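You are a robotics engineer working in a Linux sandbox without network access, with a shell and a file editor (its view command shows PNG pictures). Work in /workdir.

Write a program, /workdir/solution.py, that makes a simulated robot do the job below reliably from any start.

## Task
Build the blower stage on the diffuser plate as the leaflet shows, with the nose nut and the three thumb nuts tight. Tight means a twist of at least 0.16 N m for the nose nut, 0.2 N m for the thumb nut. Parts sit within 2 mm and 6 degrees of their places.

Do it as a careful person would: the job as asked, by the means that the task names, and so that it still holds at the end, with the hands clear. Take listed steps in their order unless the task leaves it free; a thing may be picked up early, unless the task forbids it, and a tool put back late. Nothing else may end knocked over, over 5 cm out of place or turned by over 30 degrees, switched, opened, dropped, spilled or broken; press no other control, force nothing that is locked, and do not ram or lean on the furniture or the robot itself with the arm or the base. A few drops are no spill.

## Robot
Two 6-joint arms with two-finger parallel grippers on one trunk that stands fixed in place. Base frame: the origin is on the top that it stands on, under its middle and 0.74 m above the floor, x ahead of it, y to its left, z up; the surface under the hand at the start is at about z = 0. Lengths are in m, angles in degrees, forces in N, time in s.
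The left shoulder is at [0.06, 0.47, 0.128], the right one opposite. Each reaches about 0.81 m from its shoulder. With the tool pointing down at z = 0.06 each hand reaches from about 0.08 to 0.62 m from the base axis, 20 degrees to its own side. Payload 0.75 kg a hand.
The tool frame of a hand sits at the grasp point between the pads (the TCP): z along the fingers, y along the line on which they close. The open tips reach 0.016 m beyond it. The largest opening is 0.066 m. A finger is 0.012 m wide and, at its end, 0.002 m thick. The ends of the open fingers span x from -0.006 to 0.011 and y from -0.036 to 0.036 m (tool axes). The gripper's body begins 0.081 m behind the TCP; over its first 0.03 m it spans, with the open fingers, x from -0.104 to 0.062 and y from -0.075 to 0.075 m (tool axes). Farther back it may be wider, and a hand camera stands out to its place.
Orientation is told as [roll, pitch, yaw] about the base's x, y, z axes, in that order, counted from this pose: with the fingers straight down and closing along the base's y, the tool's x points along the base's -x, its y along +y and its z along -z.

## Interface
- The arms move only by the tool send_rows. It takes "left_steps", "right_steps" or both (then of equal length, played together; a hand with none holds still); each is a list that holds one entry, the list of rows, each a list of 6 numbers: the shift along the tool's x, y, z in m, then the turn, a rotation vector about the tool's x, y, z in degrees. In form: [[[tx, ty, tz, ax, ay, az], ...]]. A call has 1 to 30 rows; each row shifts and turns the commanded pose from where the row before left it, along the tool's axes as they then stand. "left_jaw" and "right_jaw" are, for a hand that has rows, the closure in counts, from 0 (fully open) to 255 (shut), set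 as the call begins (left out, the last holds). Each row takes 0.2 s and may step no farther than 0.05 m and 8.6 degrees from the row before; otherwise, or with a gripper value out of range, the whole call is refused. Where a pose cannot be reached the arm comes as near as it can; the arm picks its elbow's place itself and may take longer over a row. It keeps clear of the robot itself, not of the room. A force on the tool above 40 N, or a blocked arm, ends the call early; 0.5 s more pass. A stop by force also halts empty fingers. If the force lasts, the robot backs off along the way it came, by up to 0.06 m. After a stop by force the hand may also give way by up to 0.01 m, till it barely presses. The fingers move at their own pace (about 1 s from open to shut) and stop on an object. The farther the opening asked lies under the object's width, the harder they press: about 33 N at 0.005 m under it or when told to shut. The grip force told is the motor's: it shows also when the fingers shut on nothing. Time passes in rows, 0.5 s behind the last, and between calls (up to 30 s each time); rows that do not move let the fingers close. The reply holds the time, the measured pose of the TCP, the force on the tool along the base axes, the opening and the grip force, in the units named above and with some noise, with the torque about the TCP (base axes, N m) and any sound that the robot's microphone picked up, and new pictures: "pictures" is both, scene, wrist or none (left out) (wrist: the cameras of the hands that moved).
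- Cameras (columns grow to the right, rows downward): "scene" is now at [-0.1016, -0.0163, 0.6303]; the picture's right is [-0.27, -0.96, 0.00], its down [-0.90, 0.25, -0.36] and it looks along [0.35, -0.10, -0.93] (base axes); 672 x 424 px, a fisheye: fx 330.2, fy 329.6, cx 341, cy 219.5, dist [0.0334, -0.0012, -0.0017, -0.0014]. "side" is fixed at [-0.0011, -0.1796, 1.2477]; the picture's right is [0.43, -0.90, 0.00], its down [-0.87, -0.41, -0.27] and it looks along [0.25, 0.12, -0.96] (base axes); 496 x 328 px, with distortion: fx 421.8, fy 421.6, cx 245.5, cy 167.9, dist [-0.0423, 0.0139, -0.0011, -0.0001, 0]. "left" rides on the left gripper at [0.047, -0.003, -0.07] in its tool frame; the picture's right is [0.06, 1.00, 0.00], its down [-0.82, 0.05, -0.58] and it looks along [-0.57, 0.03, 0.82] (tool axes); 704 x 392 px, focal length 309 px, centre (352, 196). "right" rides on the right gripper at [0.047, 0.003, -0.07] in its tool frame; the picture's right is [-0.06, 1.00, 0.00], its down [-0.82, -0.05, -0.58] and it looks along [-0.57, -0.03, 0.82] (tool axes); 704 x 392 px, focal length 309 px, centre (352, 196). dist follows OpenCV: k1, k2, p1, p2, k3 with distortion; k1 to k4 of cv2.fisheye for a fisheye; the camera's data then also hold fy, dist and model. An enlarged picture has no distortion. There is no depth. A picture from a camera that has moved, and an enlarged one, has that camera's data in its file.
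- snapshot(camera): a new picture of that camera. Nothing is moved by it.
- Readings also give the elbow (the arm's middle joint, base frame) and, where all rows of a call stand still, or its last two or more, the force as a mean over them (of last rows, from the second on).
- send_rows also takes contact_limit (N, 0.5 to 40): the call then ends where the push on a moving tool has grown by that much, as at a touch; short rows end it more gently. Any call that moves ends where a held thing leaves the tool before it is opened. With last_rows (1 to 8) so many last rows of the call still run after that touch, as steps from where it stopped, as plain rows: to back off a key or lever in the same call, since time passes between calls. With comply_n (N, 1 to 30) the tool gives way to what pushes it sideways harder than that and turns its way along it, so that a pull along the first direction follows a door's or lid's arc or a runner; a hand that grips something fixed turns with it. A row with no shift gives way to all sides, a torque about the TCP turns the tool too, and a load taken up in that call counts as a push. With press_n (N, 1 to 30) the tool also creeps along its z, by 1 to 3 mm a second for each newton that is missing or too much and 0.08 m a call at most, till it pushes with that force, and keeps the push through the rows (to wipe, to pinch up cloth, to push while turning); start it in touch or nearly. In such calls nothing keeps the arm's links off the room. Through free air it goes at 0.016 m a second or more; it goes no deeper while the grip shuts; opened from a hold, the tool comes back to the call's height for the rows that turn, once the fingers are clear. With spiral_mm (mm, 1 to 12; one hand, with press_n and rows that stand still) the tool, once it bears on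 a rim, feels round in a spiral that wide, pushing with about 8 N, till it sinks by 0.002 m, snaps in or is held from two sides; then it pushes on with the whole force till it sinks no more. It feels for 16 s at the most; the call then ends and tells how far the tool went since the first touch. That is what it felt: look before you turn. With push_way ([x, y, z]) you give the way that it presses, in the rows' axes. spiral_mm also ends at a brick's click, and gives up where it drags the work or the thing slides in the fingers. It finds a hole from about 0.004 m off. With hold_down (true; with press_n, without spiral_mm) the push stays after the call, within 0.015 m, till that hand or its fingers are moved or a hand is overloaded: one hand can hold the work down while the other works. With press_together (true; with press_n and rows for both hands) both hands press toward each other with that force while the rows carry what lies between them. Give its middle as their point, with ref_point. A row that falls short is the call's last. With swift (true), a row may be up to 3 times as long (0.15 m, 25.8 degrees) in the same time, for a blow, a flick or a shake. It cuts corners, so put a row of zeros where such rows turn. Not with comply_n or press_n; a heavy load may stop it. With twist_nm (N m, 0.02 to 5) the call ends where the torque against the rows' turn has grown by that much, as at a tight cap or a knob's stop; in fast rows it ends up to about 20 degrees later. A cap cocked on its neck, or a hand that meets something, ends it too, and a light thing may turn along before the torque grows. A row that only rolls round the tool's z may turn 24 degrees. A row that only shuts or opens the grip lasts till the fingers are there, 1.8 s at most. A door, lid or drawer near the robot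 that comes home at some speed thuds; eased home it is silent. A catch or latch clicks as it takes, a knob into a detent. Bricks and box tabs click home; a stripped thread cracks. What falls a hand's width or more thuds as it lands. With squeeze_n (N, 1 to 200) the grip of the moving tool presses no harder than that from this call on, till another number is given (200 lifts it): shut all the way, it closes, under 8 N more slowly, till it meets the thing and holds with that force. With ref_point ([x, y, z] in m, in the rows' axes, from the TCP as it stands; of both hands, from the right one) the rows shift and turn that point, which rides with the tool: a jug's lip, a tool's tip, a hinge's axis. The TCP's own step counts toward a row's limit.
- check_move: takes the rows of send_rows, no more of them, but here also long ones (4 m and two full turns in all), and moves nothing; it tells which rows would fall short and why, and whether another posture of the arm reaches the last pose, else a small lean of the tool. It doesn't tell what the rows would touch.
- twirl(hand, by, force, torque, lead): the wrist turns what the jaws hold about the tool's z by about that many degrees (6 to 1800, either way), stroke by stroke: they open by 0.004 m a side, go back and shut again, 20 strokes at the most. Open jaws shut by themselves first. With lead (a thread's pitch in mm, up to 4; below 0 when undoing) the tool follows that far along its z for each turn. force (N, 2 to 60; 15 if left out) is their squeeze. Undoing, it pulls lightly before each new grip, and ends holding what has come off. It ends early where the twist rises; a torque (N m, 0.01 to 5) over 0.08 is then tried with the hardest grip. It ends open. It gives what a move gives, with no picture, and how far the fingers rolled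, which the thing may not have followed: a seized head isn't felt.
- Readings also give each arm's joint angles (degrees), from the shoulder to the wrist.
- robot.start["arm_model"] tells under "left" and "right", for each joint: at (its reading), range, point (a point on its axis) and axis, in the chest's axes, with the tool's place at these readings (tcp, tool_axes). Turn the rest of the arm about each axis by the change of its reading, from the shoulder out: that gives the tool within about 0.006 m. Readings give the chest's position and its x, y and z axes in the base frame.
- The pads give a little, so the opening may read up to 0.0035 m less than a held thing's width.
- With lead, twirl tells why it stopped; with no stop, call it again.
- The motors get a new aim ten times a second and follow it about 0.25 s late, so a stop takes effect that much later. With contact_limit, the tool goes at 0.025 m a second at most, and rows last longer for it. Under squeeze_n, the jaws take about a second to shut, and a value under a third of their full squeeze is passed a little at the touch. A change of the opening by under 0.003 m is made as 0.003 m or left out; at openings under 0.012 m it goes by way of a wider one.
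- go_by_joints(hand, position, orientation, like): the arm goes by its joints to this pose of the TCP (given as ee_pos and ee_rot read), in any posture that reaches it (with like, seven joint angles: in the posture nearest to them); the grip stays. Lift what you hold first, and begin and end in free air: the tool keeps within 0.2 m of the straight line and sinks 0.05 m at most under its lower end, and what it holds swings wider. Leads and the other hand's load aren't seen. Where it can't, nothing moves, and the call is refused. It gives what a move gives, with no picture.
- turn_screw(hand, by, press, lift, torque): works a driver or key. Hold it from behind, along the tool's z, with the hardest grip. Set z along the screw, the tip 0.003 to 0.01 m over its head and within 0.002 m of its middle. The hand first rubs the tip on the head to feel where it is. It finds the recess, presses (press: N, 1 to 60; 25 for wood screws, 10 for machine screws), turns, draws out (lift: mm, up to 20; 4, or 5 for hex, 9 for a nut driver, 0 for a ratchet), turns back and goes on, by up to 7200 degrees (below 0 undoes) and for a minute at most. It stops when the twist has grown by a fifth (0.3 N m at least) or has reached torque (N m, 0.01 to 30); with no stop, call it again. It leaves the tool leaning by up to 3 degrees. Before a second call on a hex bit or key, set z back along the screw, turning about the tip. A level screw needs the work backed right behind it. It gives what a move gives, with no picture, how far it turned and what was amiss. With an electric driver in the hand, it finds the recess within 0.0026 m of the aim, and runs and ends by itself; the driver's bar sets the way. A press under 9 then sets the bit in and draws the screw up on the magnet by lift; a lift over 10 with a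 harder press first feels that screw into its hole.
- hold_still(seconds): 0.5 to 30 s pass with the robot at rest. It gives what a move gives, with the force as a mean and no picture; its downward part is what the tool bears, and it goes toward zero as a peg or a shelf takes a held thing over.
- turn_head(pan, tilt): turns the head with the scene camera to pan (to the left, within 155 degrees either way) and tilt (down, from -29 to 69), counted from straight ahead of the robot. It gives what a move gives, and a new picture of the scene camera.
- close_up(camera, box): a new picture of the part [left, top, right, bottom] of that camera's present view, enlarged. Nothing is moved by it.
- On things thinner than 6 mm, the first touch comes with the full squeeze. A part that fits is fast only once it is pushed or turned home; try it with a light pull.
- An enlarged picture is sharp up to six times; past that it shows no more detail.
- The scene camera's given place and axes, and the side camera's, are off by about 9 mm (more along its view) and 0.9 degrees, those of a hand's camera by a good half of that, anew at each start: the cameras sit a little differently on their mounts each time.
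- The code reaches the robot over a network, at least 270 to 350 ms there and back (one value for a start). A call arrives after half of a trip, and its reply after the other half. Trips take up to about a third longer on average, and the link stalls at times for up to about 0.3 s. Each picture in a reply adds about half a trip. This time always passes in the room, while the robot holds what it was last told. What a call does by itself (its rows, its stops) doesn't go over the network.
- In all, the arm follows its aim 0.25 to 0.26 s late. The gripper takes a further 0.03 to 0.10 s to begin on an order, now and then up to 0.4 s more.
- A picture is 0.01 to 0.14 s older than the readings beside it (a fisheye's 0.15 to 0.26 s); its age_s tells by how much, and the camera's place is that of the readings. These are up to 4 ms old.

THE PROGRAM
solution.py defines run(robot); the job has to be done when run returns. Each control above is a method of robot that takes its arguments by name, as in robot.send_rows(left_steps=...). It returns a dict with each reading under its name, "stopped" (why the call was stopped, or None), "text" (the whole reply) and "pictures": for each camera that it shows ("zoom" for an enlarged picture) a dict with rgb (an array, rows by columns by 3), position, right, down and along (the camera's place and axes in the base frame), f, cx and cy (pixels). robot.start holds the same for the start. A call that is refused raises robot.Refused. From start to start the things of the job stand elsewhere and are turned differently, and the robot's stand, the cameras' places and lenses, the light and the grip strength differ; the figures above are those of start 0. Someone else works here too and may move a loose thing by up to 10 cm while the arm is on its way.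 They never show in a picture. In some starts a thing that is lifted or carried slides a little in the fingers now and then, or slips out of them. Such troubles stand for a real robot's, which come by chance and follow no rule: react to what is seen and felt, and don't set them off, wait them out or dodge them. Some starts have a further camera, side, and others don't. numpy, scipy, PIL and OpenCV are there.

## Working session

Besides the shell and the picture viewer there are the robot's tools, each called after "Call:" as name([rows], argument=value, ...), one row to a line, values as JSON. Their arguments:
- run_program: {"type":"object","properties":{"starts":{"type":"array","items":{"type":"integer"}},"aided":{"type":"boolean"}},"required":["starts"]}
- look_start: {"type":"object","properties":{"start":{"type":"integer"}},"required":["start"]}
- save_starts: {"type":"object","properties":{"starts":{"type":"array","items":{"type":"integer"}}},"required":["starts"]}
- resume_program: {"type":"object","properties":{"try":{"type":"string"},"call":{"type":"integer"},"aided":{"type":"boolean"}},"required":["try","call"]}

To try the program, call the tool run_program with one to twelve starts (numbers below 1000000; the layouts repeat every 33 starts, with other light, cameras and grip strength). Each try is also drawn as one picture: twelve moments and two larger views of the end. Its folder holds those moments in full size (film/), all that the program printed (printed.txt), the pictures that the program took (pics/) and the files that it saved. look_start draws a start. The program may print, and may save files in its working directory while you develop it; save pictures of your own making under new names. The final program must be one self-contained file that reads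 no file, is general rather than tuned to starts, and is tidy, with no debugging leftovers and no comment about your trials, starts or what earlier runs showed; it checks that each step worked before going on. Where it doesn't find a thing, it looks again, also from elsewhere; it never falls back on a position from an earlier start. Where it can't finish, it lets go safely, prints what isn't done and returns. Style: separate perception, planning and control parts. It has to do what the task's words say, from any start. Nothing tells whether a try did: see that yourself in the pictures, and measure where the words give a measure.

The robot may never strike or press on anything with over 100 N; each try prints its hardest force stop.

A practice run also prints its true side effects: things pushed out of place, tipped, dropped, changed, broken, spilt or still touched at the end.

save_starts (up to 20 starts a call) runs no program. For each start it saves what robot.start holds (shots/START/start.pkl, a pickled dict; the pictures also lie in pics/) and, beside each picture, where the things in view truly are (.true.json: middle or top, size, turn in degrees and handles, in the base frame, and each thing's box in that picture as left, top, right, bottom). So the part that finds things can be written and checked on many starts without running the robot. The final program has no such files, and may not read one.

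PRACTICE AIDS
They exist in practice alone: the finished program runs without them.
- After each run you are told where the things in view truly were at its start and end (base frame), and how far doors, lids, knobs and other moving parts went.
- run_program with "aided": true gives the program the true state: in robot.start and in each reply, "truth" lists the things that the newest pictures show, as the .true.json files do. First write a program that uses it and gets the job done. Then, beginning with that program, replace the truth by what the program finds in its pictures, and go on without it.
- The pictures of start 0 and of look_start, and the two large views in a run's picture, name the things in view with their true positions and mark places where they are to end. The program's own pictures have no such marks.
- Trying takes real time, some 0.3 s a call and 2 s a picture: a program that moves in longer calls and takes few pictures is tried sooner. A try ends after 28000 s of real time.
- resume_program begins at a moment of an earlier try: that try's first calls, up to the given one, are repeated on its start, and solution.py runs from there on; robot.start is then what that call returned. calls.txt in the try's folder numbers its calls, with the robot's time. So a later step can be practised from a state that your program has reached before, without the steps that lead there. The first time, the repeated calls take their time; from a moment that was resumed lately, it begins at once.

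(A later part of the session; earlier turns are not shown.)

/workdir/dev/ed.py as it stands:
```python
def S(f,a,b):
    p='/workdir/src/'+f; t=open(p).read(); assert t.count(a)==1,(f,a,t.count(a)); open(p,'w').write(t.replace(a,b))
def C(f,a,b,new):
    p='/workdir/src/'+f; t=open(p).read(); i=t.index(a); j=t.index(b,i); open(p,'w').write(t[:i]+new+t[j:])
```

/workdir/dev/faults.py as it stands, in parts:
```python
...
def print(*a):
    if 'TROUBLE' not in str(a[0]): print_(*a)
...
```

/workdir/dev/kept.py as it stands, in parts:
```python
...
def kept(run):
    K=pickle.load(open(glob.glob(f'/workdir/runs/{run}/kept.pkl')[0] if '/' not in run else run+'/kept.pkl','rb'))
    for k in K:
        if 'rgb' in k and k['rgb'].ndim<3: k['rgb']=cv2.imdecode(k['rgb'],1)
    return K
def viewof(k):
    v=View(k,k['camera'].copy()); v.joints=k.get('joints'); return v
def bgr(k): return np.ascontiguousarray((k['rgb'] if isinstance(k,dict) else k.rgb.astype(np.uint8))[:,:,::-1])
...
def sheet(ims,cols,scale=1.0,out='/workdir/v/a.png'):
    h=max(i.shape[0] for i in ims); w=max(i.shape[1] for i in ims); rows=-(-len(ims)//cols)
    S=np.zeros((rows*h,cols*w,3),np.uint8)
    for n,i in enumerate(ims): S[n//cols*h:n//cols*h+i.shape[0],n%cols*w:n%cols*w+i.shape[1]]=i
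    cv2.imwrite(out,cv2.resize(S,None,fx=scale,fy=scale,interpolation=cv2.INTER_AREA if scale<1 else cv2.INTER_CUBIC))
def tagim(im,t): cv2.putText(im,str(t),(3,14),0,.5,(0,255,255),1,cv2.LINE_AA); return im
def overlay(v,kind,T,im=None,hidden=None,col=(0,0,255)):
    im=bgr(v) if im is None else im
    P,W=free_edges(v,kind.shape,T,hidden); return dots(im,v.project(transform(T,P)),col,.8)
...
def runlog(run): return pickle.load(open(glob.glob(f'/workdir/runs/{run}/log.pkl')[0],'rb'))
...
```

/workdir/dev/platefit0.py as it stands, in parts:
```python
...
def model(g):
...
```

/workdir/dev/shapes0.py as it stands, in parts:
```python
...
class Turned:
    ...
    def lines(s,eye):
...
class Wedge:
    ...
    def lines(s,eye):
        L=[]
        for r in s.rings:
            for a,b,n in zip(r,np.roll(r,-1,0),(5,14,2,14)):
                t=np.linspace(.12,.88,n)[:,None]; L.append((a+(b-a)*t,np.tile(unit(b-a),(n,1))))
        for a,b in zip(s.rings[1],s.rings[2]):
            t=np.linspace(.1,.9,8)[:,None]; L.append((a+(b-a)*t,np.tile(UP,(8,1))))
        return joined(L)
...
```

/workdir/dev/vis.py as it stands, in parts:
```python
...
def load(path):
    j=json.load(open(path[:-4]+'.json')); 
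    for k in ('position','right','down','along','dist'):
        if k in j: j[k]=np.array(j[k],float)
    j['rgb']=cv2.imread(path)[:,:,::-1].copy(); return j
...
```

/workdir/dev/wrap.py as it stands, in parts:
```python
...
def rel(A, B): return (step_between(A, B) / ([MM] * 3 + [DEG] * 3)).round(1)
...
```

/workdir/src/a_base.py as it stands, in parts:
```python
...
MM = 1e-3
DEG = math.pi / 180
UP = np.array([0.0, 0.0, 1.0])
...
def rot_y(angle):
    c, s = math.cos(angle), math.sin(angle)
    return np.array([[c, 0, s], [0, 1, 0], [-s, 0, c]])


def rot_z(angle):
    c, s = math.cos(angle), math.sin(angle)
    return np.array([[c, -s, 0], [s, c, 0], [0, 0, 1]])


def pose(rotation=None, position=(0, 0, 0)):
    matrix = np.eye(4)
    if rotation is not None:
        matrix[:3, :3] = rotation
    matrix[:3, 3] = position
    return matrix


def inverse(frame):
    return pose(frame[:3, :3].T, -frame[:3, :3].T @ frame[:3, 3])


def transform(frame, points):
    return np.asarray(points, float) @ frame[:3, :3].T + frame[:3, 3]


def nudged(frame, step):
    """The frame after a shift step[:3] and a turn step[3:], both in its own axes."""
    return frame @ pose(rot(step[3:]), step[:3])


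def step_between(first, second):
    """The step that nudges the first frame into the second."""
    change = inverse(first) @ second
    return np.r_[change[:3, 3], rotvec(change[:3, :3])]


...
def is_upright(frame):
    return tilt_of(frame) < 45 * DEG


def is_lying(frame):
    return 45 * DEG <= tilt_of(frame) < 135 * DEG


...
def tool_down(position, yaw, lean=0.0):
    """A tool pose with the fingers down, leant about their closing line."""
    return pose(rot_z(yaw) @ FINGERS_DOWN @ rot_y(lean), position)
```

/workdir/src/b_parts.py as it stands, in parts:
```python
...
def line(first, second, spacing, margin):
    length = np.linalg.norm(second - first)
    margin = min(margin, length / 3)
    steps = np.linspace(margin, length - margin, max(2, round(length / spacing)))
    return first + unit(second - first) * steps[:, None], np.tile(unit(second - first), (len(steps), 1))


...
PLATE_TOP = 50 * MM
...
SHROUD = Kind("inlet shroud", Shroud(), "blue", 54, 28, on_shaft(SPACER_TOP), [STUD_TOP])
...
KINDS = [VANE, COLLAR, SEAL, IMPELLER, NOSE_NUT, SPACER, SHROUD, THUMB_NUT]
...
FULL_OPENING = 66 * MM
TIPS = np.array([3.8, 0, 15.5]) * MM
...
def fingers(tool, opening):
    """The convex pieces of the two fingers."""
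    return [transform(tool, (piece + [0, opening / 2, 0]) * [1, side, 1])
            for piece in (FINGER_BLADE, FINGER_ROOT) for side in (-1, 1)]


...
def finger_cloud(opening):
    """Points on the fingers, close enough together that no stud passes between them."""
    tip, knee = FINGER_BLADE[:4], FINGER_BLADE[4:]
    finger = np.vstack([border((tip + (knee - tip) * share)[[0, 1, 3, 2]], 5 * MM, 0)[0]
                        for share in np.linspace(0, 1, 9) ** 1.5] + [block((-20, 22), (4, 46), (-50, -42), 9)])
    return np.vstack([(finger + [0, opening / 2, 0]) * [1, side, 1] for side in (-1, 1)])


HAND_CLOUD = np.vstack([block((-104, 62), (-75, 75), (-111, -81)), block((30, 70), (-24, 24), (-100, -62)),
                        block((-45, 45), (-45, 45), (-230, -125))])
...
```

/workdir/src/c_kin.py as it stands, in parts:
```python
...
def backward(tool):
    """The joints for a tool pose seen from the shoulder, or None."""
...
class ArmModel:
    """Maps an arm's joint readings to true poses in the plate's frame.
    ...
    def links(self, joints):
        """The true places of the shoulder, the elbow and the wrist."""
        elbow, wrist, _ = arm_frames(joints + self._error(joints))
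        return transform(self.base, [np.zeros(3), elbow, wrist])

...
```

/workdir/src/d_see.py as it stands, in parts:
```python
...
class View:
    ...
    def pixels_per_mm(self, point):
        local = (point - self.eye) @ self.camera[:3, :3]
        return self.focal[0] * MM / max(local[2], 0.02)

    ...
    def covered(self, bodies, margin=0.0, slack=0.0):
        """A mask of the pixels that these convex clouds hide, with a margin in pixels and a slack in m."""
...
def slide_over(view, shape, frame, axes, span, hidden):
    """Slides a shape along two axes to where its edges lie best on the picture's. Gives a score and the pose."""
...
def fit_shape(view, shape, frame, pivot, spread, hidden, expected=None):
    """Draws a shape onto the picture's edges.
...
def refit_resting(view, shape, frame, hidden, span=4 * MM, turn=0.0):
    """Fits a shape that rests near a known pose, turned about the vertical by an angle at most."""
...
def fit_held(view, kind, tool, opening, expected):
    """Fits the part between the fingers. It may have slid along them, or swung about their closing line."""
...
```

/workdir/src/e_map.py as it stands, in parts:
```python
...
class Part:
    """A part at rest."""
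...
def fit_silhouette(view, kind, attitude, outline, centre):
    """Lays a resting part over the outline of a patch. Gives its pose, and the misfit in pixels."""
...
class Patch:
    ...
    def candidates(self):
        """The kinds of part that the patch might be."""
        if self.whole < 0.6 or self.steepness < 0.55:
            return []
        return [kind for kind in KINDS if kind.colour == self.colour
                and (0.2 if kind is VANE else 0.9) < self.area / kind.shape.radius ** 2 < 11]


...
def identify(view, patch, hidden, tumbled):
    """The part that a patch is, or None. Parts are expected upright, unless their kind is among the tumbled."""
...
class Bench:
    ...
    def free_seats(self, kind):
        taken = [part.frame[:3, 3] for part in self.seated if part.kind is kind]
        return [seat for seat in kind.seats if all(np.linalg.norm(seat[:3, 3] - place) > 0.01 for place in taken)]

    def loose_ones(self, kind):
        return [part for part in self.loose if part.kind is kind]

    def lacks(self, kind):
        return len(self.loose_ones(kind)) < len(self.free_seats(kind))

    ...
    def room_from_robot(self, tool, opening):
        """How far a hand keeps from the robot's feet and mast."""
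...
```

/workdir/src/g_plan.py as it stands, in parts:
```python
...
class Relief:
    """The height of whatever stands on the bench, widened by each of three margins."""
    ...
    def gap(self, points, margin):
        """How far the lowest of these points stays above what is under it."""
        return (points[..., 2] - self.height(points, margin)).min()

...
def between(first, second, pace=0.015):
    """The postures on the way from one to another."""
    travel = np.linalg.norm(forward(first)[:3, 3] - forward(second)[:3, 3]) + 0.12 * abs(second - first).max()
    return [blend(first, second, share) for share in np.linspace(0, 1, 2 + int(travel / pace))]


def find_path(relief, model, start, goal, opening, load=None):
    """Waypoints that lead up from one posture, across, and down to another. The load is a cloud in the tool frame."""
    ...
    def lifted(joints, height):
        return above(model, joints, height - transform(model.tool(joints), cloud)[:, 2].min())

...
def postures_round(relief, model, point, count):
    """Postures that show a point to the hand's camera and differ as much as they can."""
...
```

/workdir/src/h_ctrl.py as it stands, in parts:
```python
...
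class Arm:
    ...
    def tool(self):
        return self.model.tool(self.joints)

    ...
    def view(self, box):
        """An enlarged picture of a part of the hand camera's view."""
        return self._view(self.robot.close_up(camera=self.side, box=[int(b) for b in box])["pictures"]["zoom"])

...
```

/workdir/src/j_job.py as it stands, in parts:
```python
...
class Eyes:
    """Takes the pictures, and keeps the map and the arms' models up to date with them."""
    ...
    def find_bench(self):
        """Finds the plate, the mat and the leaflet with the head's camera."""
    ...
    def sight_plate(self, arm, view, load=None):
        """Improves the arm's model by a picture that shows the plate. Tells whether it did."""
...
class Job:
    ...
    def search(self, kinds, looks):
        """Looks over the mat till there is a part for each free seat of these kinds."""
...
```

View /workdir/v/a.png

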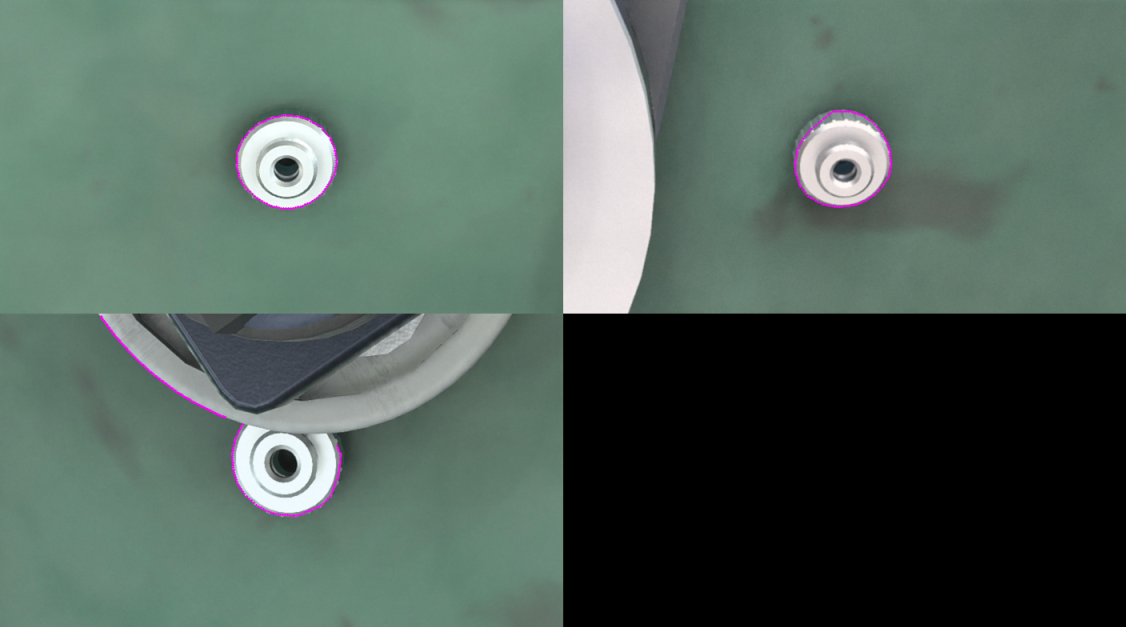

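```bash
cd /workdir; grep -l "'thumb nut', 180" runs/*/lines.txt; cat > /tmp/t73.py <<'EOF'
exec(open('/workdir/dev/kept.py').read())
import json
from PIL import Image
def pic(n):
    d=json.load(open(f'/workdir/runs/042_start73/pics/{n}.json')); d['rgb']=np.array(Image.open(f'/workdir/runs/042_start73/pics/{n}.png').convert('RGB')); return d
class R:
    def turn_head(s,**k): return {'pictures':{'scene':pic('003_scene')}}
    def close_up(s,**k): return {'pictures':{'zoom':pic('004_zoom')}}
B=Eyes(R(),None).find_bench(); print(B.base,B.leaflet,B.mat,inverse(B.base)[:3,3])
sheet([bgr(pic(n)) for n in ('003_scene','004_zoom','005_left','007_left')],2,.8)
L=runlog('042_start73')
for n,k,r in L: print(n,r.get('left_ee_pos'),r.get('left_ee_rot'),r.get('left_joint angles'),r.get('stopped'))
K=kept('042_start73')
for k in K: print(k['camera'][:3,3],k['tool'][:3,3])
EOF
python3 /tmp/t73.py
```

```text
runs/041_start30/lines.txt
runs/042_start66/lines.txt
[[ 1.     0.002  0.    -0.291]
 [-0.002  1.     0.     0.092]
 [ 0.     0.     1.     0.   ]
 [ 0.     0.     0.     1.   ]] [[ 0.999  0.044  0.     0.242]
 [-0.044  0.999  0.     0.132]
 [ 0.     0.     1.     0.   ]
 [ 0.     0.     0.     1.   ]] [[-0.388 -0.644  0.   ]
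 [ 0.464 -0.644  0.   ]
 [ 0.464  0.652  0.   ]
 [-0.388  0.652  0.   ]] [ 0.292 -0.091  0.   ]
start [0.3112, 0.1693, 0.2585] [0.4, 0.4, 0.0] [50.1, 7.2, 0.0, 75.1, 0.1, 98.3, 50.0] None
go_by_joints [0.2519, 0.499, 0.2445] [-0.4, 1.3, 0.1] [-8.8, -30.3, 0.0, 115.1, 0.2, 96.6, -8.7] None
go_by_joints [0.251, 0.4996, 0.2441] [-0.4, 1.3, 0.2] [-9.0, -30.5, 0.0, 115.3, 0.2, 96.5, -8.8] None
turn_head [0.2508, 0.4997, 0.2439] [-0.4, 1.3, 0.2] [-9.0, -30.5, 0.0, 115.3, 0.2, 96.5, -8.8] None
close_up None None None None
send_rows [0.2623, -0.028, 0.1909] [0.1, -0.6, -67.5] [68.0, 42.7, 0.0, 31.4, -0.1, 105.4, 0.4] None
send_rows [0.1544, -0.0383, 0.1846] [0.1, -34.7, -22.6] [91.3, 21.9, 0.0, 74.9, -33.8, 72.5, 76.0] None
[-0.05   0.106  0.261] [-0.029  0.063  0.191]
[-0.224  0.092  0.224] [-0.149  0.064  0.194]
```

View /workdir/v/a.png

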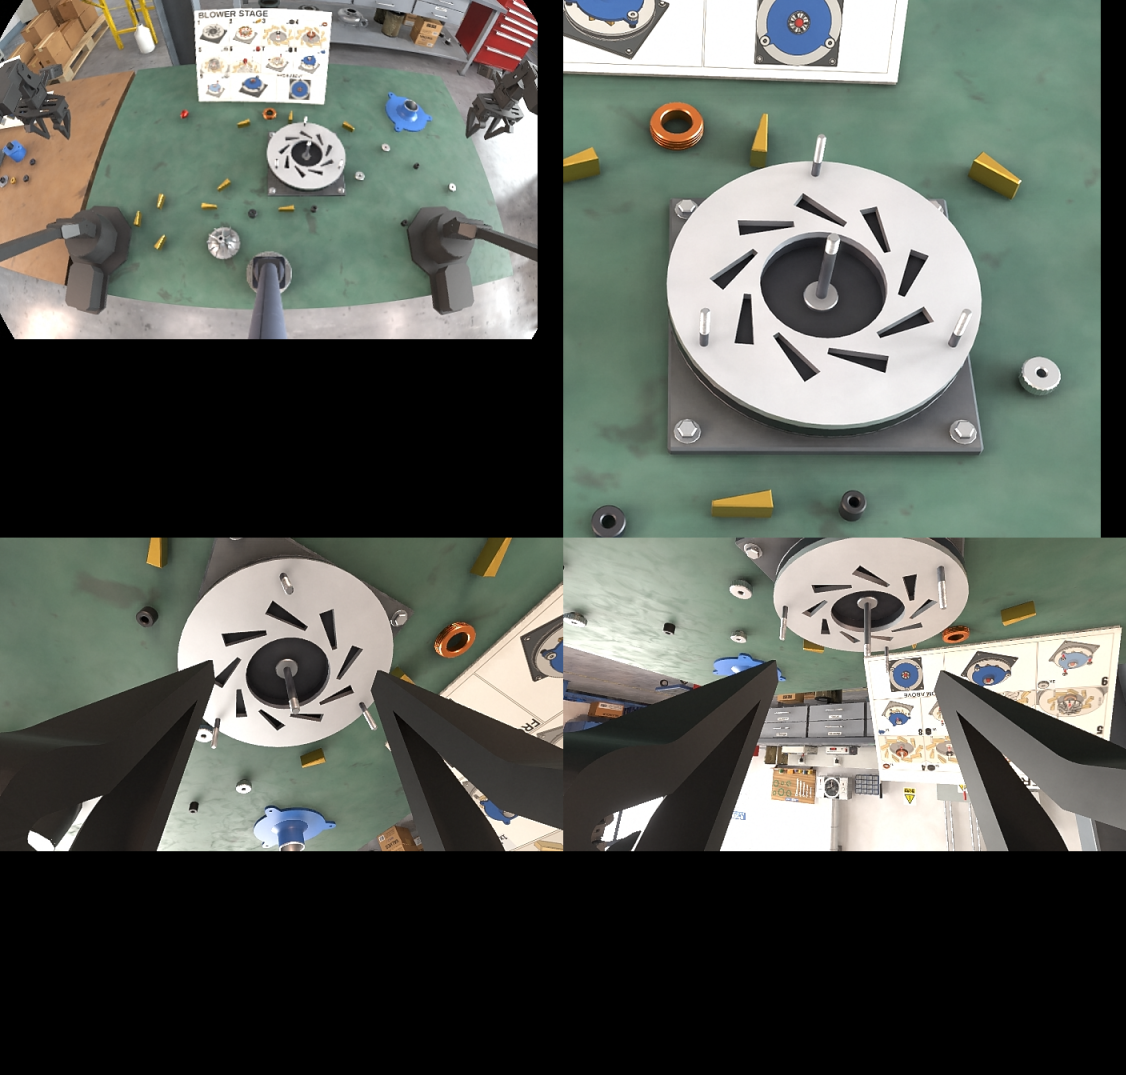

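```bash
cd /workdir; python3 - <<'EOF'
exec(open('dev/ed.py').read())
C('g_plan.py','''def find_path(relief''','''    def lifted(joints, height):''','''def find_path(relief, model, start, goal, opening, load=None):
    """Waypoints that lead up from one posture, across, and down to another. The load is a cloud in the tool frame.

    If there is no other way, the first steps may lie within the margins, as the start itself may.
    """
    cloud = np.vstack([HAND_CLOUD, finger_cloud(opening)[::3]] + ([] if load is None else [load]))

    def free(joints):
        _, elbow, wrist = model.links(joints)
        return (relief.gap(transform(model.tool(joints), cloud), Relief.WIDE) > 16 * MM
                and relief.gap(np.linspace(elbow, wrist, 12)[4:], Relief.WIDE) > 45 * MM)

''')
C('g_plan.py','''    for detour in (None, drawn_in, swung_ahead):''','''                stops = [start, *stops, goal]''','''    for leeway, detour in itertools.product((0, 3), (None, drawn_in, swung_ahead)):
        for height in (0.06, 0.08, 0.11, 0.14, 0.18, 0.24):
            ends = lifted(start, height), lifted(goal, height)
            stops = [ends[0], *(detour(end, height) for end in ends if detour), ends[1]]
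            steps = itertools.chain.from_iterable(between(a, b) for a, b in zip(stops, stops[1:]))
            if all(map(free, itertools.islice(steps, leeway, None))):
''')
EOF
cat >> /tmp/t73.py <<'EOF'
class A: pass
a=A(); a.opening=.066; a.model=ArmModel('left',B.base@pose(None,[.06,.47,.128])); E=Eyes(None,None); E.bench=B
P=postures_round(Relief(B),a.model,UP*PLATE_TOP,12); P[1:7]=sorted(P[1:7],key=lambda j:j[5])
for k in K: print(E.sight_plate(a,viewof(k)))
q=K[-1]['joints']; rel=Relief(B); c=transform(a.model.tool(q),HAND_CLOUD); g=c[:,2]-rel.height(c,2); print(c[g.argmin()],g.min(),B.room_from_robot(a.model.tool(q),.066))
_,e,w=a.model.links(q); print(rel.gap(np.linspace(e,w,12)[4:],2))
park=backward(tool_down([0.19,0.03,0.12],0))
for g in P[2:]+[park]:
    p=find_path(rel,a.model,q,g,.066); print(p and (len(p),round(min(B.room_from_robot(a.model.tool(j),.066) for x,y in zip([q]+p,p) for j in between(x,y)),3)),end=' ')
EOF
python3 /tmp/t73.py | tail -5
```

```text
True
True
[-0.359  0.094  0.337] -0.26296024732155215 -0.01652849585851222
0.1937675353746964
(3, np.float64(-0.017)) (1, np.float64(-0.017)) None None None None (3, np.float64(-0.017)) (3, np.float64(-0.017)) (3, np.float64(-0.017)) None (1, np.float64(-0.018)) 
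```

```bash
cd /workdir; python3 - <<'EOF'
exec(open('dev/ed.py').read())
S('g_plan.py','''        self.heights = np.zeros((3, *self.SIZE[::-1]), np.int16)''','''        self.bench, self.heights = bench, np.zeros((3, *self.SIZE[::-1]), np.int16)''')
S('g_plan.py','''    return relief.gap(cloud, Relief.WIDE) > room and np.linalg.norm(tool[:2, 3] - model.base[:2, 3]) > 0.19''','''    return (relief.gap(cloud, Relief.WIDE) > room and np.linalg.norm(tool[:2, 3] - model.base[:2, 3]) > 0.19
            and relief.bench.room_from_robot(tool, FULL_OPENING) > 25 * MM)''')
C('e_map.py','''def identify(view''','''class Bench:''','''def identify(view, patch, hidden, bench):
    """The part that a patch is, or None. Parts are expected upright, and one that has tumbled is expected most."""
    found = []
    for kind in filter(bench.free_seats, patch.candidates()):
        tumbled = kind in bench.tumbled
        for attitude in kind.attitudes:
            frame, misfit = fit_silhouette(view, kind, attitude, patch.outline, patch.centre)
            if misfit < 1.9:
                turn = 5 * DEG if patch.colour in ("brass", "red", "blue") or is_lying(attitude) else 0
                fit = refit_resting(view, kind.shape, frame, hidden, 9 * MM, turn)
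                score = fit.share - 0.1 * misfit - 0.2 * (not is_upright(attitude) and not tumbled)
                if score > 0.33:
                    found.append((score + 0.2 * (tumbled and bench.lacks(kind)), Part(kind, fit.frame)))
    return max(found, key=lambda entry: entry[0])[1] if found else None


''')
S('e_map.py','identify(view, patch, hidden, self.tumbled)','identify(view, patch, hidden, self)')
S('e_map.py','''    def robot_bodies(self):''','''    def drop_surplus(self):
        """Forgets the parts of any kind of which there seem to be too many, since one of them is mistaken."""
        self.loose = [part for part in self.loose if len(self.loose_ones(part.kind)) <= len(self.free_seats(part.kind))]

    def robot_bodies(self):''')
S('j_job.py','''            self.search([kind], looks)
            if move''','''            self.search(KINDS, looks)
            if move''')
S('j_job.py','''            self.bench.tumbled.add(kind)
            for part in self.bench.loose_ones(kind):''','''            self.bench.tumbled.add(kind)
            self.bench.drop_surplus()
            for part in self.bench.loose_ones(kind):''')
EOF
python3 /tmp/t73.py | tail -1; echo; grep -n "180\|MOVE.*thumb\|TROUBLE\|DROP" runs/041_start30/lines.txt | tail -14 | cut -c1-150; grep -B3 -A12 "did not go in" runs/042_start67/lines.txt | cut -c1-150 | head -40; grep -B8 -A3 "fell short" runs/042_start66/lines.txt | cut -c1-150
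```

```text
(3, np.float64(-0.017)) (1, np.float64(-0.017)) None None None None (3, np.float64(-0.017)) (3, np.float64(-0.017)) (3, np.float64(-0.017)) None (1, np.float64(-0.018)) 
185:   958 #492 MOVE 30 thumb nut right lean 0 spin 0 w 26 from [ 117. -155.] to [-47. -81.  72.] cost 0.0
188:   972 #502 DROP thumb nut [ 119. -153.   79.]
189:   973 #503 TROUBLE dev drop on mat
190:   980 #507   id grey 4.1 [ 123. -187.] ('thumb nut', 180) v 108
192:   980 #507 MOVE 32 thumb nut right lean 0 spin 330 w 26 from [-203. -183.] to [-47. -81.  72.] cost 0.0
211:  1135 #590 MOVE 33 thumb nut right lean 0 spin 60 w 26 from [-201. -236.] to [-47.  81.  72.] cost 5.4
214:  1152 #601 DROP thumb nut [-202. -233.   81.]
215:  1154 #602 TROUBLE dev drop on plate
216:  1163 #606   id grey 4.7 [-237. -211.] ('thumb nut', 180) v 116
218:  1163 #606 MOVE 35 thumb nut right lean 22 spin 240 w 26 from [-236. -211.] to [-93. 197.  13.] cost 26.4
219:  1180 #608   confirm [0.68, 0.68] [-0.2  0.6 -0.   0.   0.   0. ] v 117
223:  1200 #620 MOVE 36 thumb nut left lean 22 spin 0 w 26 from [-98. 197.] to [-62. 152.   0.] cost 9.7
225:  1218 #623 TROUBLE the thumb nut is no longer where it was
227:  1218 #623 MOVE 38 thumb nut left lean 0 spin 180 w 26 from [-113.  195.] to [-47.  81.  72.] cost 0.0
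  1340 #643   sink [ 0.1  1.5 -0.9] -> [ 0.1  1.6 -0.9 -0.5  1.1  0.4] aim -6.5
  1340 #644   held 0.54 [ 0.3  0.2  2.4  1.3 -2.  -0. ] v 155
  1340 #644   NOT IN [ 0.5  1.8  1.5  0.8 -1.   0.4]
  1342 #645 TROUBLE the inlet shroud did not go in
  1352 #650   sink [ 141.1 -386.8  -43.8] -> [ 141.  -386.8  -45.4  -44.  -172.1    0.3] aim -54.7
  1354 #652 MOVE 23 inlet shroud right lean 0 spin 90 w 54 from [ 136. -384.] to [ 0.  0. 66.] cost 0.1
  1359 #654   confirm [0.7, 0.7] [-0.3  0.7  0.3 -0.2 -0.  -6.8] v 156
  1367 #660   picked 54.6 27.4 elbow 103
  1373 #661   sight False False False
  1373 #662   held 0.71 [ 0.2 -0.4  0.2 -0.1  0.2 -0. ] v 158
  1379 #666   sink [-0.2 -0.1  2.7] -> [-0.1 -0.1 -7.3 -0.3 -0.   0.3] aim -5.5
  1381 #668   sink [ -0.8  -0.8 -22.8] -> [ -0.8  -0.9 -22.8  -0.5   0.3   0. ] aim -26.5
  1384 #670   seated 0.68 [-0.7 -0.3  0.3 -0.2  0.2  0. ] v 159
  1384 #670 MOVE 24 thumb nut right lean 0 spin 30 w 26 from [-170.  101.] to [-47.  81.  72.] cost 0.0
  1392 #672   confirm [0.53, 0.53] [0.2 0.5 0.2 0.  0.  0. ] v 160
  1398 #677   picked 24.6 5.4 elbow 81
   700 #313   held 0.94 [ 0.1 -0.   0.4 -0.1 -0.5 -0.2] v 84
   707 #318   sink [ 0.2 -0.2  4.8] -> [-0.1 -0.5 -1.  -0.1 -0.6 -0.1] aim -5.5
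   714 #319   spiral [-0.5  0.5 -5.4  0.1 -0.9 -0. ]
   714 #319   sink [-0.5  0.5 -5.4] -> [-0.5  0.5 -5.4  0.1 -0.9 -0. ] aim -6.5
   716 #321   sink [-0.5  0.5 -5.4] -> [-0.7  0.6 -5.5  0.1 -1.  -0. ] aim -9.0
   720 #323   seated 0.74 [-0.4  0.4 -0.2  0.  -0.   0.3] v 85
   720 #323 MOVE 23 shaft collar left lean 12 spin 300 w 22 from [-209.  343.] to [ 0.  0. 36.] cost 3.7
   727 #326   confirm [0.88, 0.88] [ 1.2  0.1 -0.2  0.   0.   0. ] v 86
   732 #330 TROUBLE the left arm was stopped: it fell short
   735 #332 MOVE 24 shaft collar left lean 12 spin 270 w 22 from [-208.  343.] to [ 0.  0. 36.] cost 4.2
   740 #335   confirm [0.89, 0.89] [-0.1  0.  -0.1  0.   0.   0. ] v 87
   748 #341   picked 20.7 3.5 elbow 150
```

```bash
cd /workdir; awk '/MOVE.*shroud/{p=1} /did not go in/{exit} p' runs/042_start67/lines.txt | cut -c1-120 | head -34; for d in runs/03[68]_start* runs/042_start*; do echo -n "$(basename $d | cut -c1-3,10-):"; awk '/MOVE/{p=/shroud/} p&&/spiral/{s++} p&&/NOT IN/{n++} END{printf "%d/%d ",s,n}' $d/lines.txt; done
```

```text
  1209 #565 MOVE 22 inlet shroud right lean 0 spin 30 w 54 from [ 145. -393.] to [ 0.  0. 66.] cost 0.1
  1218 #567   confirm [0.74, 0.74] [-1.   0.9 -0.2 -0.1  0.1  0.1] v 142
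  1226 #573   picked 54.6 27.2 elbow 102
  1233 #574   sight False False False
  1233 #575   held 0.44 [-0.8 -0.6 -5.1 -0.4  0.2 -0.4] v 144
  1246 #586   sink [-0.3 -0.   3.9] -> [-0.6 -0.2  1.6  0.5 -0.9 -0.4] aim -5.5
  1252 #587   spiral [ 1.   0.9  0.3  0.3 -1.  -0.1]
  1254 #588   sink [1.  0.9 0.3] -> [ 0.9  0.8  0.3  0.2 -0.9 -0.1] aim -6.5
  1254 #589   held 0.56 [-0.2 -0.2  1.5  0.7 -0.2  0.1] v 145
  1254 #589   NOT IN [ 0.7  0.6  1.8  0.9 -1.1  0. ]
  1256 #591   held 0.58 [-0.5 -0.1  0.3 -0.   0.7 -0. ] v 146
  1265 #599   sink [-0.7 -0.4  3.2] -> [-0.2 -0.8  1.9  0.5 -0.2  0.1] aim -5.5
  1272 #600   spiral [ 0.6  0.9  0.3  0.5 -0.3  0.3]
  1273 #601   sink [0.6 0.9 0.3] -> [ 0.6  0.9  0.3  0.4 -0.2  0.3] aim -6.5
  1273 #602   held 0.6 [ 0.3  0.3  1.4  0.5 -0.6 -1. ] v 147
  1273 #602   NOT IN [ 0.8  1.2  1.8  1.  -0.8 -0.7]
  1275 #604   held 0.56 [-0.3 -0.1  0.2 -0.1  0.5  0.1] v 148
  1281 #609   sink [-0.7 -0.1  3.8] -> [-1.  -0.6  2.   0.6  0.  -0.2] aim -5.5
  1288 #610   spiral [ 0.3  1.6  0.4  0.6 -0.1 -0. ]
  1289 #611   sink [0.3 1.6 0.4] -> [ 0.2  1.7  0.3  0.6 -0.   0.1] aim -6.5
  1289 #612   held 0.56 [-0.1  0.1  2.   0.4 -0.3  0.2] v 149
  1289 #612   NOT IN [ 0.1  1.7  2.3  0.9 -0.3  0.3]
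  1291 #614   held 0.55 [ 0.2  0.   0.1 -0.  -0.3 -0.1] v 150
  1296 #618   sink [0.5 0.9 3.5] -> [ 0.2  0.7  1.6  0.5 -0.4  0.4] aim -5.5
  1303 #619   spiral [ 1.9  3.3  0.5  0.6 -0.6  0.5]
  1304 #620   sink [1.9 3.3 0.5] -> [ 1.9  3.3  0.5  0.6 -0.6  0.5] aim -6.5
  1304 #621   held 0.55 [-0.2  0.1  1.4  0.4  0.1  0.1] v 151
  1304 #621   NOT IN [ 1.8  3.4  1.9  1.  -0.5  0.7]
  1306 #623   held 0.54 [-0.1 -0.1  0.1 -0.1  0.1  0.1] v 152
  1315 #631   sink [ 0.3 -0.9  3.8] -> [ 0.8 -1.3  1.2 -0.4  0.  -0.1] aim -5.5
  1322 #632   spiral [ 1.   1.1  0.1 -0.2  0.3 -0.1]
  1323 #633   sink [1.  1.1 0.1] -> [ 1.   1.2  0.1 -0.2  0.4 -0.1] aim -6.5
  1323 #634   held 0.55 [0.7 0.6 1.2 0.2 0.  0.3] v 153
  1323 #634   NOT IN [ 1.6  1.8  1.3 -0.1  0.4  0.2]
03645:0/0 03646:0/0 03647:0/0 03648:0/0 03649:0/0 03650:0/0 03651:0/0 03652:0/0 03653:0/0 03654:0/0 03655:0/0 03656:0/0 03857:0/0 03858:0/0 03859:3/3 03860:1/0 03861:1/1 03862:0/0 03863:0/0 03864:0/0 03865:0/0 03875:0/0 03879:0/0 03887:0/0 04266:0/0 04267:6/6 04268:0/0 04269:0/0 04270:0/0 04271:0/0 04272:0/0 04273:0/0 04274:0/0 04276:0/0 04277:1/0 04280:0/0 
```

```bash
cd /workdir; cat > /tmp/t67.py <<'EOF'
exec(open('/workdir/dev/kept.py').read())
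K=kept('042_start67'); ims=[]
for i in (144,158):
    k=K[i]; v=viewof(k); hid=v.covered(fingers(k['tool'],k['opening']),1)
    for T,t in ((k['tool']@k['load'][1],'prior'),(k['fits'][-1][2],'fit')): ims.append(tagim(overlay(v,SHROUD,T,hidden=hid),f'{i} {t}'))
sheet(ims,2,.9)
EOF
python3 /tmp/t67.py; for d in runs/03[68]_start* runs/042_start*; do awk '/MOVE/{p=/shroud/&&/66/; n=0} p&&/ held /&&!n++{print $4,$5,$6,$7,$8,$9,$10,$11}' $d/lines.txt; done | tr -d '[]' | awk '{printf "%s z%s; ",$1,$4}'
```

```text
0.7 z0.1; the zwas; 0.73 z0.; 0.72 z0.3; 0.74 z0.3; 0.72 z0.3; 0.56 z-5.3; 0.7 z0.1; 0.53 z0.6; 0.64 z0.1; 0.75 z0.4; 0.76 z0.3; 0.55 z0.1; 0.73 z0.4; the zwas; 0.66 z0.1; 0.57 z0.2; 0.59 z2.; 0.6 z0.4; 0.74 z-4.2; 0.75 z0.2; 0.68 z0.; 0.7 z0.3; 0.68 z0.; 0.74 z0.1; 0.69 z0.1; 0.72 z0.2; 0.44 z-5.1; 0.71 z0.2; 0.64 z-5.5; 0.7 z-0.2; 0.59 z-5.2; 0.73 z0.1; 0.74 z-0.2; 0.74 z-0.; 0.68 z0.5; 0.78 z0.2; 0.77 z0.1; 
```

View /workdir/v/a.png

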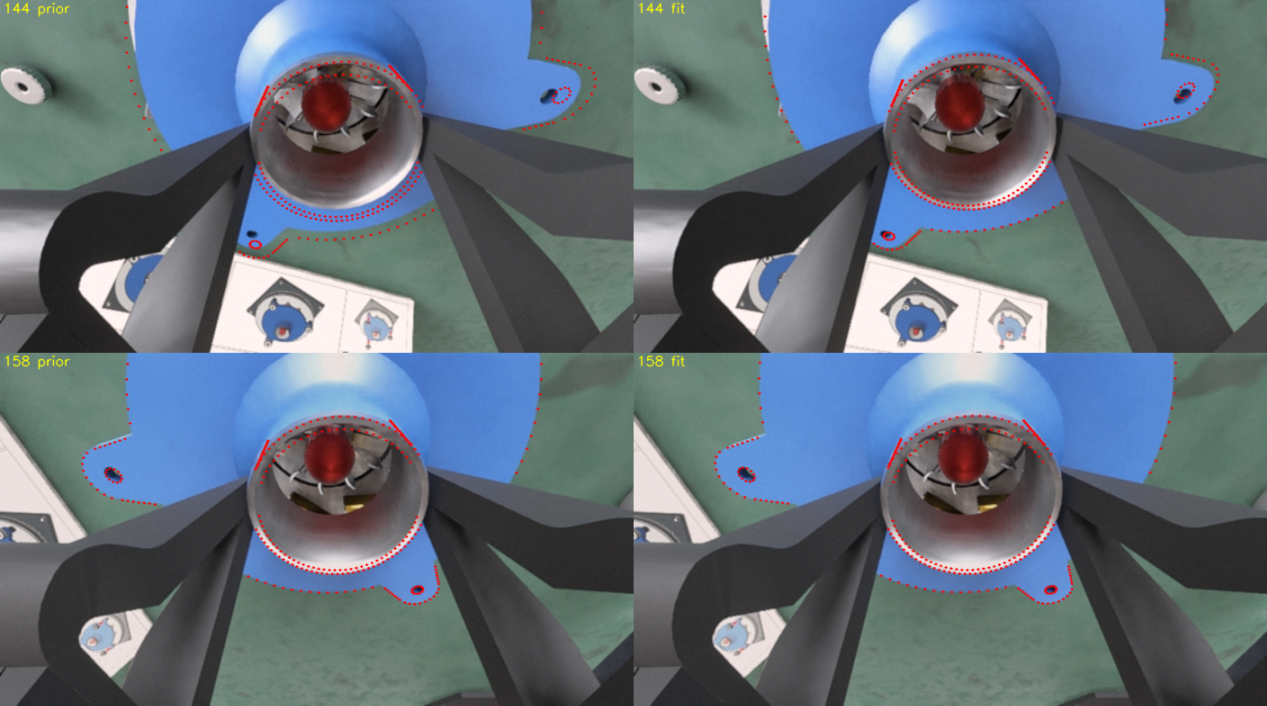

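```bash
cd /workdir; cat > /tmp/t67b.py <<'EOF'
exec(open('/workdir/dev/kept.py').read())
K=kept('042_start67'); rng=np.random.default_rng(0)
for i in (144,146,150):
    k=K[i]; v=viewof(k); tool=k['tool']; hidden=v.covered(fingers(tool,k['opening']),.6*v.pixels_per_mm(tool[:3,3]))
    exp=tool@K[144]['load'][1]; pivot=nudged(tool,np.r_[TIPS,0,0,0]); arm=inverse(pivot)@exp
    spread=[4*MM,.7*MM,4*MM,1.5*DEG,8*DEG,2*DEG]; R=[]
    for n in range(150):
        st=nudged(pivot,rng.normal(size=6)*[1.5*MM,.5*MM,2*MM,1*DEG,2*DEG,1.5*DEG]+[0,0,7*MM,0,0,0])@arm
        f=fit_shape(v,SHROUD.shape,st,pivot,spread,hidden,st); R.append((f.share,step_between(pivot,f.frame@inverse(arm))/([MM]*3+[DEG]*3)))
    R.sort(key=lambda r:-r[0]); print(i,'run',round(k['fits'][-1][3],2),(step_between(pivot,k['fits'][-1][2]@inverse(arm))/([MM]*3+[DEG]*3)).round(1))
    for r in R[:3]: print('   ',round(r[0],2),r[1].round(1))
EOF
python3 /tmp/t67b.py
```

```text
144 run 0.44 [ 0.8 -0.1  5.1  0.2  0.4  0.4]
    0.66 [ 0.4 -0.2  5.6 -0.3  0.3  1.6]
    0.66 [ 0.2 -0.3  5.8 -0.2  0.3  1.7]
    0.63 [ 0.1 -0.3  6.  -0.2  0.3  1.6]
146 run 0.58 [ 1.6 -0.4  3.2 -0.7  0.5  0.3]
    0.74 [ 0.7 -0.3  4.2  0.   1.5  2.5]
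    0.65 [ 0.7 -0.3  4.2  0.   1.5  2.2]
    0.58 [ 0.7 -0.2  4.1 -0.2  1.6  1.3]
150 run 0.55 [ 2.  -0.3 -0.5 -1.  -0.5  1. ]
    0.35 [-3.  -0.2  6.9  0.1 -1.   0.2]
    0.34 [-2.3 -0.1  3.8 -0.7  0.5 -0.1]
    0.32 [ 2.4 -0.3  5.6  0.5  3.8 -3.2]
```

```bash
cd /workdir; python3 - <<'EOF'
exec(open('dev/ed.py').read())
C('d_see.py','''    return max((fit_shape(view, kind.shape, start, pivot, spread, hidden, expected) for start in starts),''','''key=lambda fit: fit.share)\n''','''
    def best_from(frames):
        fits = [fit_shape(view, kind.shape, frame, pivot, spread, hidden, expected) for frame in frames]
        return max(fits, key=lambda fit: fit.share)

    fit = best_from(starts)
    if kind is SHROUD:
        fit = best_from([fit.frame @ pose(rot_z(turn * DEG)) for turn in (0, -1, 1, -2, 2, -3, 3, -4.5, 4.5)])
    return fit
@@''')
S('d_see.py','@@key=lambda fit: fit.share)\n','')
EOF
tail -22 src/d_see.py; cat > /tmp/t67c.py <<'EOF'
exec(open('/workdir/dev/kept.py').read())
for run in ('042_start67','038_start59','038_start61','042_start69','042_start71','036_start50','042_start77'):
  K=kept(run)
  for i,k in enumerate(K):
    if k.get('load') and KINDS[k['load'][0]] is SHROUD and k.get('fits') and k['fits'][-1][0]=='held' and k['fits'][-1][3]<.68:
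        f=fit_held(viewof(k),SHROUD,k['tool'],k['opening'],k['tool']@k['load'][1])
        print(run[4:],i,round(k['fits'][-1][3],2),'->',round(f.share,2),(step_between(k['fits'][-1][2],f.frame)/([MM]*3+[DEG]*3)).round(1))
  del K
EOF
python3 /tmp/t67c.py; python3 - <<'EOF'
import glob,re,numpy as np
R=[]
for f in glob.glob('/workdir/runs/03[68]_start*/lines.txt')+glob.glob('/workdir/runs/042_start*/lines.txt'):
    for l in open(f):
        if 'MOVE' in l: kind=l.split()[4]; n=0
        elif re.match(r' *\d+ #\d+ +held ',l):
            n+=1
            v=[float(x) for x in l[l.index('[')+1:l.index(']')].split()]; sh=float(l.split()[3])
            if n==1 and np.linalg.norm(v[:3])>3.5: R.append((kind[:4],sh,round(float(np.linalg.norm(v[:3])),1)))
print(sorted(R))
EOF
```

```text
    return max(fits, key=lambda fit: fit.share)


def fit_held(view, kind, tool, opening, expected):
    """Fits the part between the fingers. It may have slid along them, or swung about their closing line."""
    hidden = view.covered(fingers(tool, opening), 0.6 * view.pixels_per_mm(tool[:3, 3]))
    pivot = nudged(tool, np.r_[TIPS, 0, 0, 0])
    arm = inverse(pivot) @ expected
    spread = [4 * MM, 0.7 * MM, 4 * MM, 1.5 * DEG, 8 * DEG, 2 * DEG]
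    tries = [slide_over(view, kind.shape, pivot @ pose(rot_y(swing * DEG)) @ arm, tool[:3, [0, 2]].T, 5 * MM, hidden)
             for swing in (0, -3, 3, -7, 7, -12, 12, -18, 18)]
    starts = [expected] + [start for _, start in sorted(tries, key=lambda entry: -entry[0])[:3]]

    def best_from(frames):
        fits = [fit_shape(view, kind.shape, frame, pivot, spread, hidden, expected) for frame in frames]
        return max(fits, key=lambda fit: fit.share)

    fit = best_from(starts)
    if kind is SHROUD:
        fit = best_from([fit.frame @ pose(rot_z(turn * DEG)) for turn in (0, -1, 1, -2, 2, -3, 3, -4.5, 4.5)])
    return fit

start67 144 0.44 -> 0.51 [ 1.3  0.6 -0.4  1.3 -2.1 -0.7]
start67 145 0.56 -> 0.61 [-0.2 -0.1  0.1  0.   0.4 -3.3]
start67 146 0.58 -> 0.63 [-0.4 -0.1  0.2 -0.1  0.5 -2.5]
start67 147 0.6 -> 0.63 [-0.2 -0.1  0.1  0.   0.3 -3.2]
start67 148 0.56 -> 0.65 [-0.4 -0.2  0.2 -0.1  0.5 -2.7]
start67 149 0.56 -> 0.62 [-0.3 -0.2  0.2 -0.1  0.4 -4.1]
start67 150 0.55 -> 0.59 [ 0.   0.  -0.   0.1 -0.  -1.5]
start67 151 0.55 -> 0.57 [ 0. -0.  0. -0. -0. -1.]
start67 152 0.54 -> 0.57 [ 0.5  0.1 -0.8 -1.   0.5 -1.7]
start67 153 0.55 -> 0.55 [ 0.  0. -0.  0. -0.  0.]
start67 154 0.57 -> 0.57 [-0.  0.  0.  0.  0. -0.]
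start67 155 0.54 -> 0.57 [-0.  -0.  -0.6 -0.8  1.3 -0.3]
start59 115 0.57 -> 0.76 [ 0.2  0.1  0.   0.2 -0.3  3. ]
start59 116 0.49 -> 0.66 [ 0.2 -0.2  0.1 -0.2 -0.2  5.1]
start59 117 0.52 -> 0.58 [-0.   0.1 -0.   0.1  0.   4.8]
start59 118 0.53 -> 0.59 [-0.   0.  -0.   0.   0.  -2.4]
start59 119 0.55 -> 0.56 [ 0.1 -0.1  0.1 -0.1 -0.1  0.6]
start59 120 0.35 -> 0.37 [ 1.2 -0.8  0.5 -0.8 -2.2 -0.7]
start59 121 0.42 -> 0.43 [-0.   0.1 -0.1  0.1 -0.  -2.1]
start61 115 0.6 -> 0.61 [ 0.3  0.1  0.1  0.1 -0.1  0.2]
start61 116 0.5 -> 0.54 [-0.1 -0.1 -0.  -0.1 -0.   0.2]
start61 117 0.51 -> 0.55 [ 0.7  0.3  0.2  0.  -0.4  0.5]
start50 133 0.56 -> 0.7 [ 0.1 -0.2 -0.  -0.4 -0.2 -1.5]
start50 134 0.57 -> 0.72 [ 0.  -0.3  0.1 -0.4 -0.1 -1.6]
start50 135 0.56 -> 0.73 [ 0.  -0.3  0.1 -0.3 -0.1 -1.6]
start50 136 0.57 -> 0.72 [ 0.  -0.2  0.  -0.3 -0.1 -1.8]
start50 137 0.54 -> 0.72 [ 0.  -0.1 -0.  -0.1 -0.  -1.9]
start50 138 0.53 -> 0.69 [-0.  -0.1  0.  -0.1  0.  -2.2]
start50 139 0.56 -> 0.7 [-0.  -0.1  0.  -0.1  0.  -2.4]
start50 140 0.55 -> 0.71 [-0.  -0.1  0.  -0.1  0.  -2.6]
start50 141 0.57 -> 0.7 [ 0.  -0.1  0.  -0.1 -0.  -3. ]
start50 142 0.56 -> 0.72 [-0.  -0.1  0.  -0.   0.  -3.8]
start50 143 0.56 -> 0.7 [ 0.  -0.  -0.  -0.1 -0.1 -3.9]
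[('diff', 0.38, 9.0), ('diff', 0.96, 3.5), ('diff', 0.96, 4.3), ('impe', 0.88, 4.6), ('inle', 0.44, 5.2), ('inle', 0.56, 5.3), ('inle', 0.59, 5.3), ('inle', 0.64, 5.5), ('inle', 0.74, 4.3), ('laby', 0.75, 5.9), ('nose', 0.77, 4.1), ('thum', 0.82, 3.7)]
```

```bash
cd /workdir; python3 - <<'EOF'
exec(open('dev/ed.py').read())
t=open('src/d_see.py').read(); t=t[:t.index('def fit_held(')]+'''def fit_held(view, kind, tool, opening, expected):
    """Fits the part between the fingers. It may have slid along them, or swung about their closing line.

    The shroud may have turned about its axis too, which shows at its lugs alone.
    """
    hidden = view.covered(fingers(tool, opening), 0.6 * view.pixels_per_mm(tool[:3, 3]))
    pivot = nudged(tool, np.r_[TIPS, 0, 0, 0])
    spread = [4 * MM, 0.7 * MM, 4 * MM, 1.5 * DEG, 8 * DEG, (5 if kind is SHROUD else 2) * DEG]

    def best_from(frames):
        fits = [fit_shape(view, kind.shape, frame, pivot, spread, hidden, expected) for frame in frames]
        return max(fits, key=lambda fit: fit.share)

    def slid_and_swung(frame):
        swung = [pivot @ pose(rot_y(swing * DEG)) @ inverse(pivot) @ frame
                 for swing in (0, -3, 3, -7, 7, -12, 12, -18, 18)]
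        tries = [slide_over(view, kind.shape, start, tool[:3, [0, 2]].T, 5 * MM, hidden) for start in swung]
        return best_from([frame] + [start for _, start in sorted(tries, key=lambda entry: -entry[0])[:3]])

    fit = slid_and_swung(expected)
    for _ in range(2 if kind is SHROUD else 0):
        fit = best_from([fit.frame @ pose(rot_z(turn * DEG)) for turn in sorted(np.arange(-8, 8.1, 0.8), key=abs)])
        fit = slid_and_swung(fit.frame)
    return fit
'''
open('src/d_see.py','w').write(t)
EOF
time python3 /tmp/t67c.py
```

```text
start67 144 0.44 -> 0.65 [ 0.4  0.1 -0.5  0.2  0.1 -1.4]
start67 145 0.56 -> 0.66 [ -0.5  -0.1   0.3  -0.    0.8 -12.1]
start67 146 0.58 -> 0.63 [ -0.2  -0.    0.1  -0.    0.2 -10.5]
start67 147 0.6 -> 0.66 [ 0.2 -0.2 -0.7 -1.3  1.  -2.4]
start67 148 0.56 -> 0.65 [-0.4 -0.2  0.2 -0.1  0.5 -2.7]
start67 149 0.56 -> 0.66 [  0.3   0.1  -0.1   0.1  -0.4 -11.6]
start67 150 0.55 -> 0.66 [ 0.4 -0.1 -0.8 -1.2  0.7 -3.9]
start67 151 0.55 -> 0.66 [ 0.4 -0.2 -0.7 -1.3  0.6 -5. ]
start67 152 0.54 -> 0.67 [ 0.6 -0.1 -0.8 -1.2  0.4 -5.1]
start67 153 0.55 -> 0.67 [ 0.1 -0.2  0.  -0.3 -0.2 -5.8]
start67 154 0.57 -> 0.69 [ 0.1 -0.2 -0.  -0.2 -0.2 -5.7]
start67 155 0.54 -> 0.69 [ 0.1 -0.1 -0.6 -1.   1.1 -6.1]
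start59 115 0.57 -> 0.78 [ 0.2  0.2 -0.   0.4 -0.3  3. ]
start59 116 0.49 -> 0.73 [ 0.4  0.1  0.1  0.1 -0.5  5.2]
start59 117 0.52 -> 0.72 [ 0.2  0.2 -0.   0.3 -0.2  5.5]
start59 118 0.53 -> 0.74 [ 0.2  0.2  0.   0.3 -0.3  7.6]
start59 119 0.55 -> 0.72 [ 0.3  0.1  0.1  0.1 -0.3  7.5]
start59 120 0.35 -> 0.46 [  1.2  -0.5   0.5   0.   -2.1 -10. ]
start59 121 0.42 -> 0.61 [-0.3  0.3 -0.1  0.9  0.4  8.3]
start61 115 0.6 -> 0.6 [ 0.1  0.   0.   0.  -0.   0.1]
start61 116 0.5 -> 0.55 [-0.7 -0.8 -0.2 -1.8  2.4 -0. ]
start61 117 0.51 -> 0.56 [ 0.1 -0.2 -0.  -1.3  2.1  0.1]
start50 133 0.56 -> 0.71 [ 0.1 -0.2 -0.  -0.4 -0.2 -1.5]
start50 134 0.57 -> 0.72 [ 0.1 -0.3  0.  -0.4 -0.1 -1.6]
start50 135 0.56 -> 0.71 [ 0.  -0.3  0.  -0.4 -0.1 -1.6]
start50 136 0.57 -> 0.71 [ 0.1 -0.3  0.  -0.4 -0.2 -1.7]
start50 137 0.54 -> 0.72 [ 0.  -0.1 -0.  -0.1 -0.1 -1.9]
start50 138 0.53 -> 0.7 [ 0.1 -0.3  0.  -0.4 -0.2 -2.2]
start50 139 0.56 -> 0.73 [ 0.1 -0.3 -0.  -0.4 -0.2 -2.4]
start50 140 0.55 -> 0.71 [ 0.1 -0.3  0.  -0.4 -0.2 -2.5]
start50 141 0.57 -> 0.72 [ 0.1 -0.2 -0.  -0.4 -0.2 -2.9]
start50 142 0.56 -> 0.72 [-0.  -0.   0.  -0.   0.  -3.8]
start50 143 0.56 -> 0.7 [ 0.  -0.  -0.  -0.1 -0.1 -3.9]
real	0m37.925s
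user	0m38.281s
sys	0m0.673s
```

```bash
cd /workdir; cat > /tmp/t67d.py <<'EOF'
exec(open('/workdir/dev/kept.py').read())
ims=[]
for run,idx in (('042_start67',(145,147)),('038_start59',(120,)),('038_start61',(116,))):
  K=kept(run)
  for i in idx:
    k=K[i]; v=viewof(k); f=fit_held(v,SHROUD,k['tool'],k['opening'],k['tool']@k['load'][1])
    ims.append(tagim(overlay(v,SHROUD,f.frame,hidden=v.covered(fingers(k['tool'],k['opening']),1)),f'{run} {i} {f.share:.2f}'))
  del K
sheet(ims,2,.95)
EOF
python3 /tmp/t67d.py
```

```text
(no output)
```

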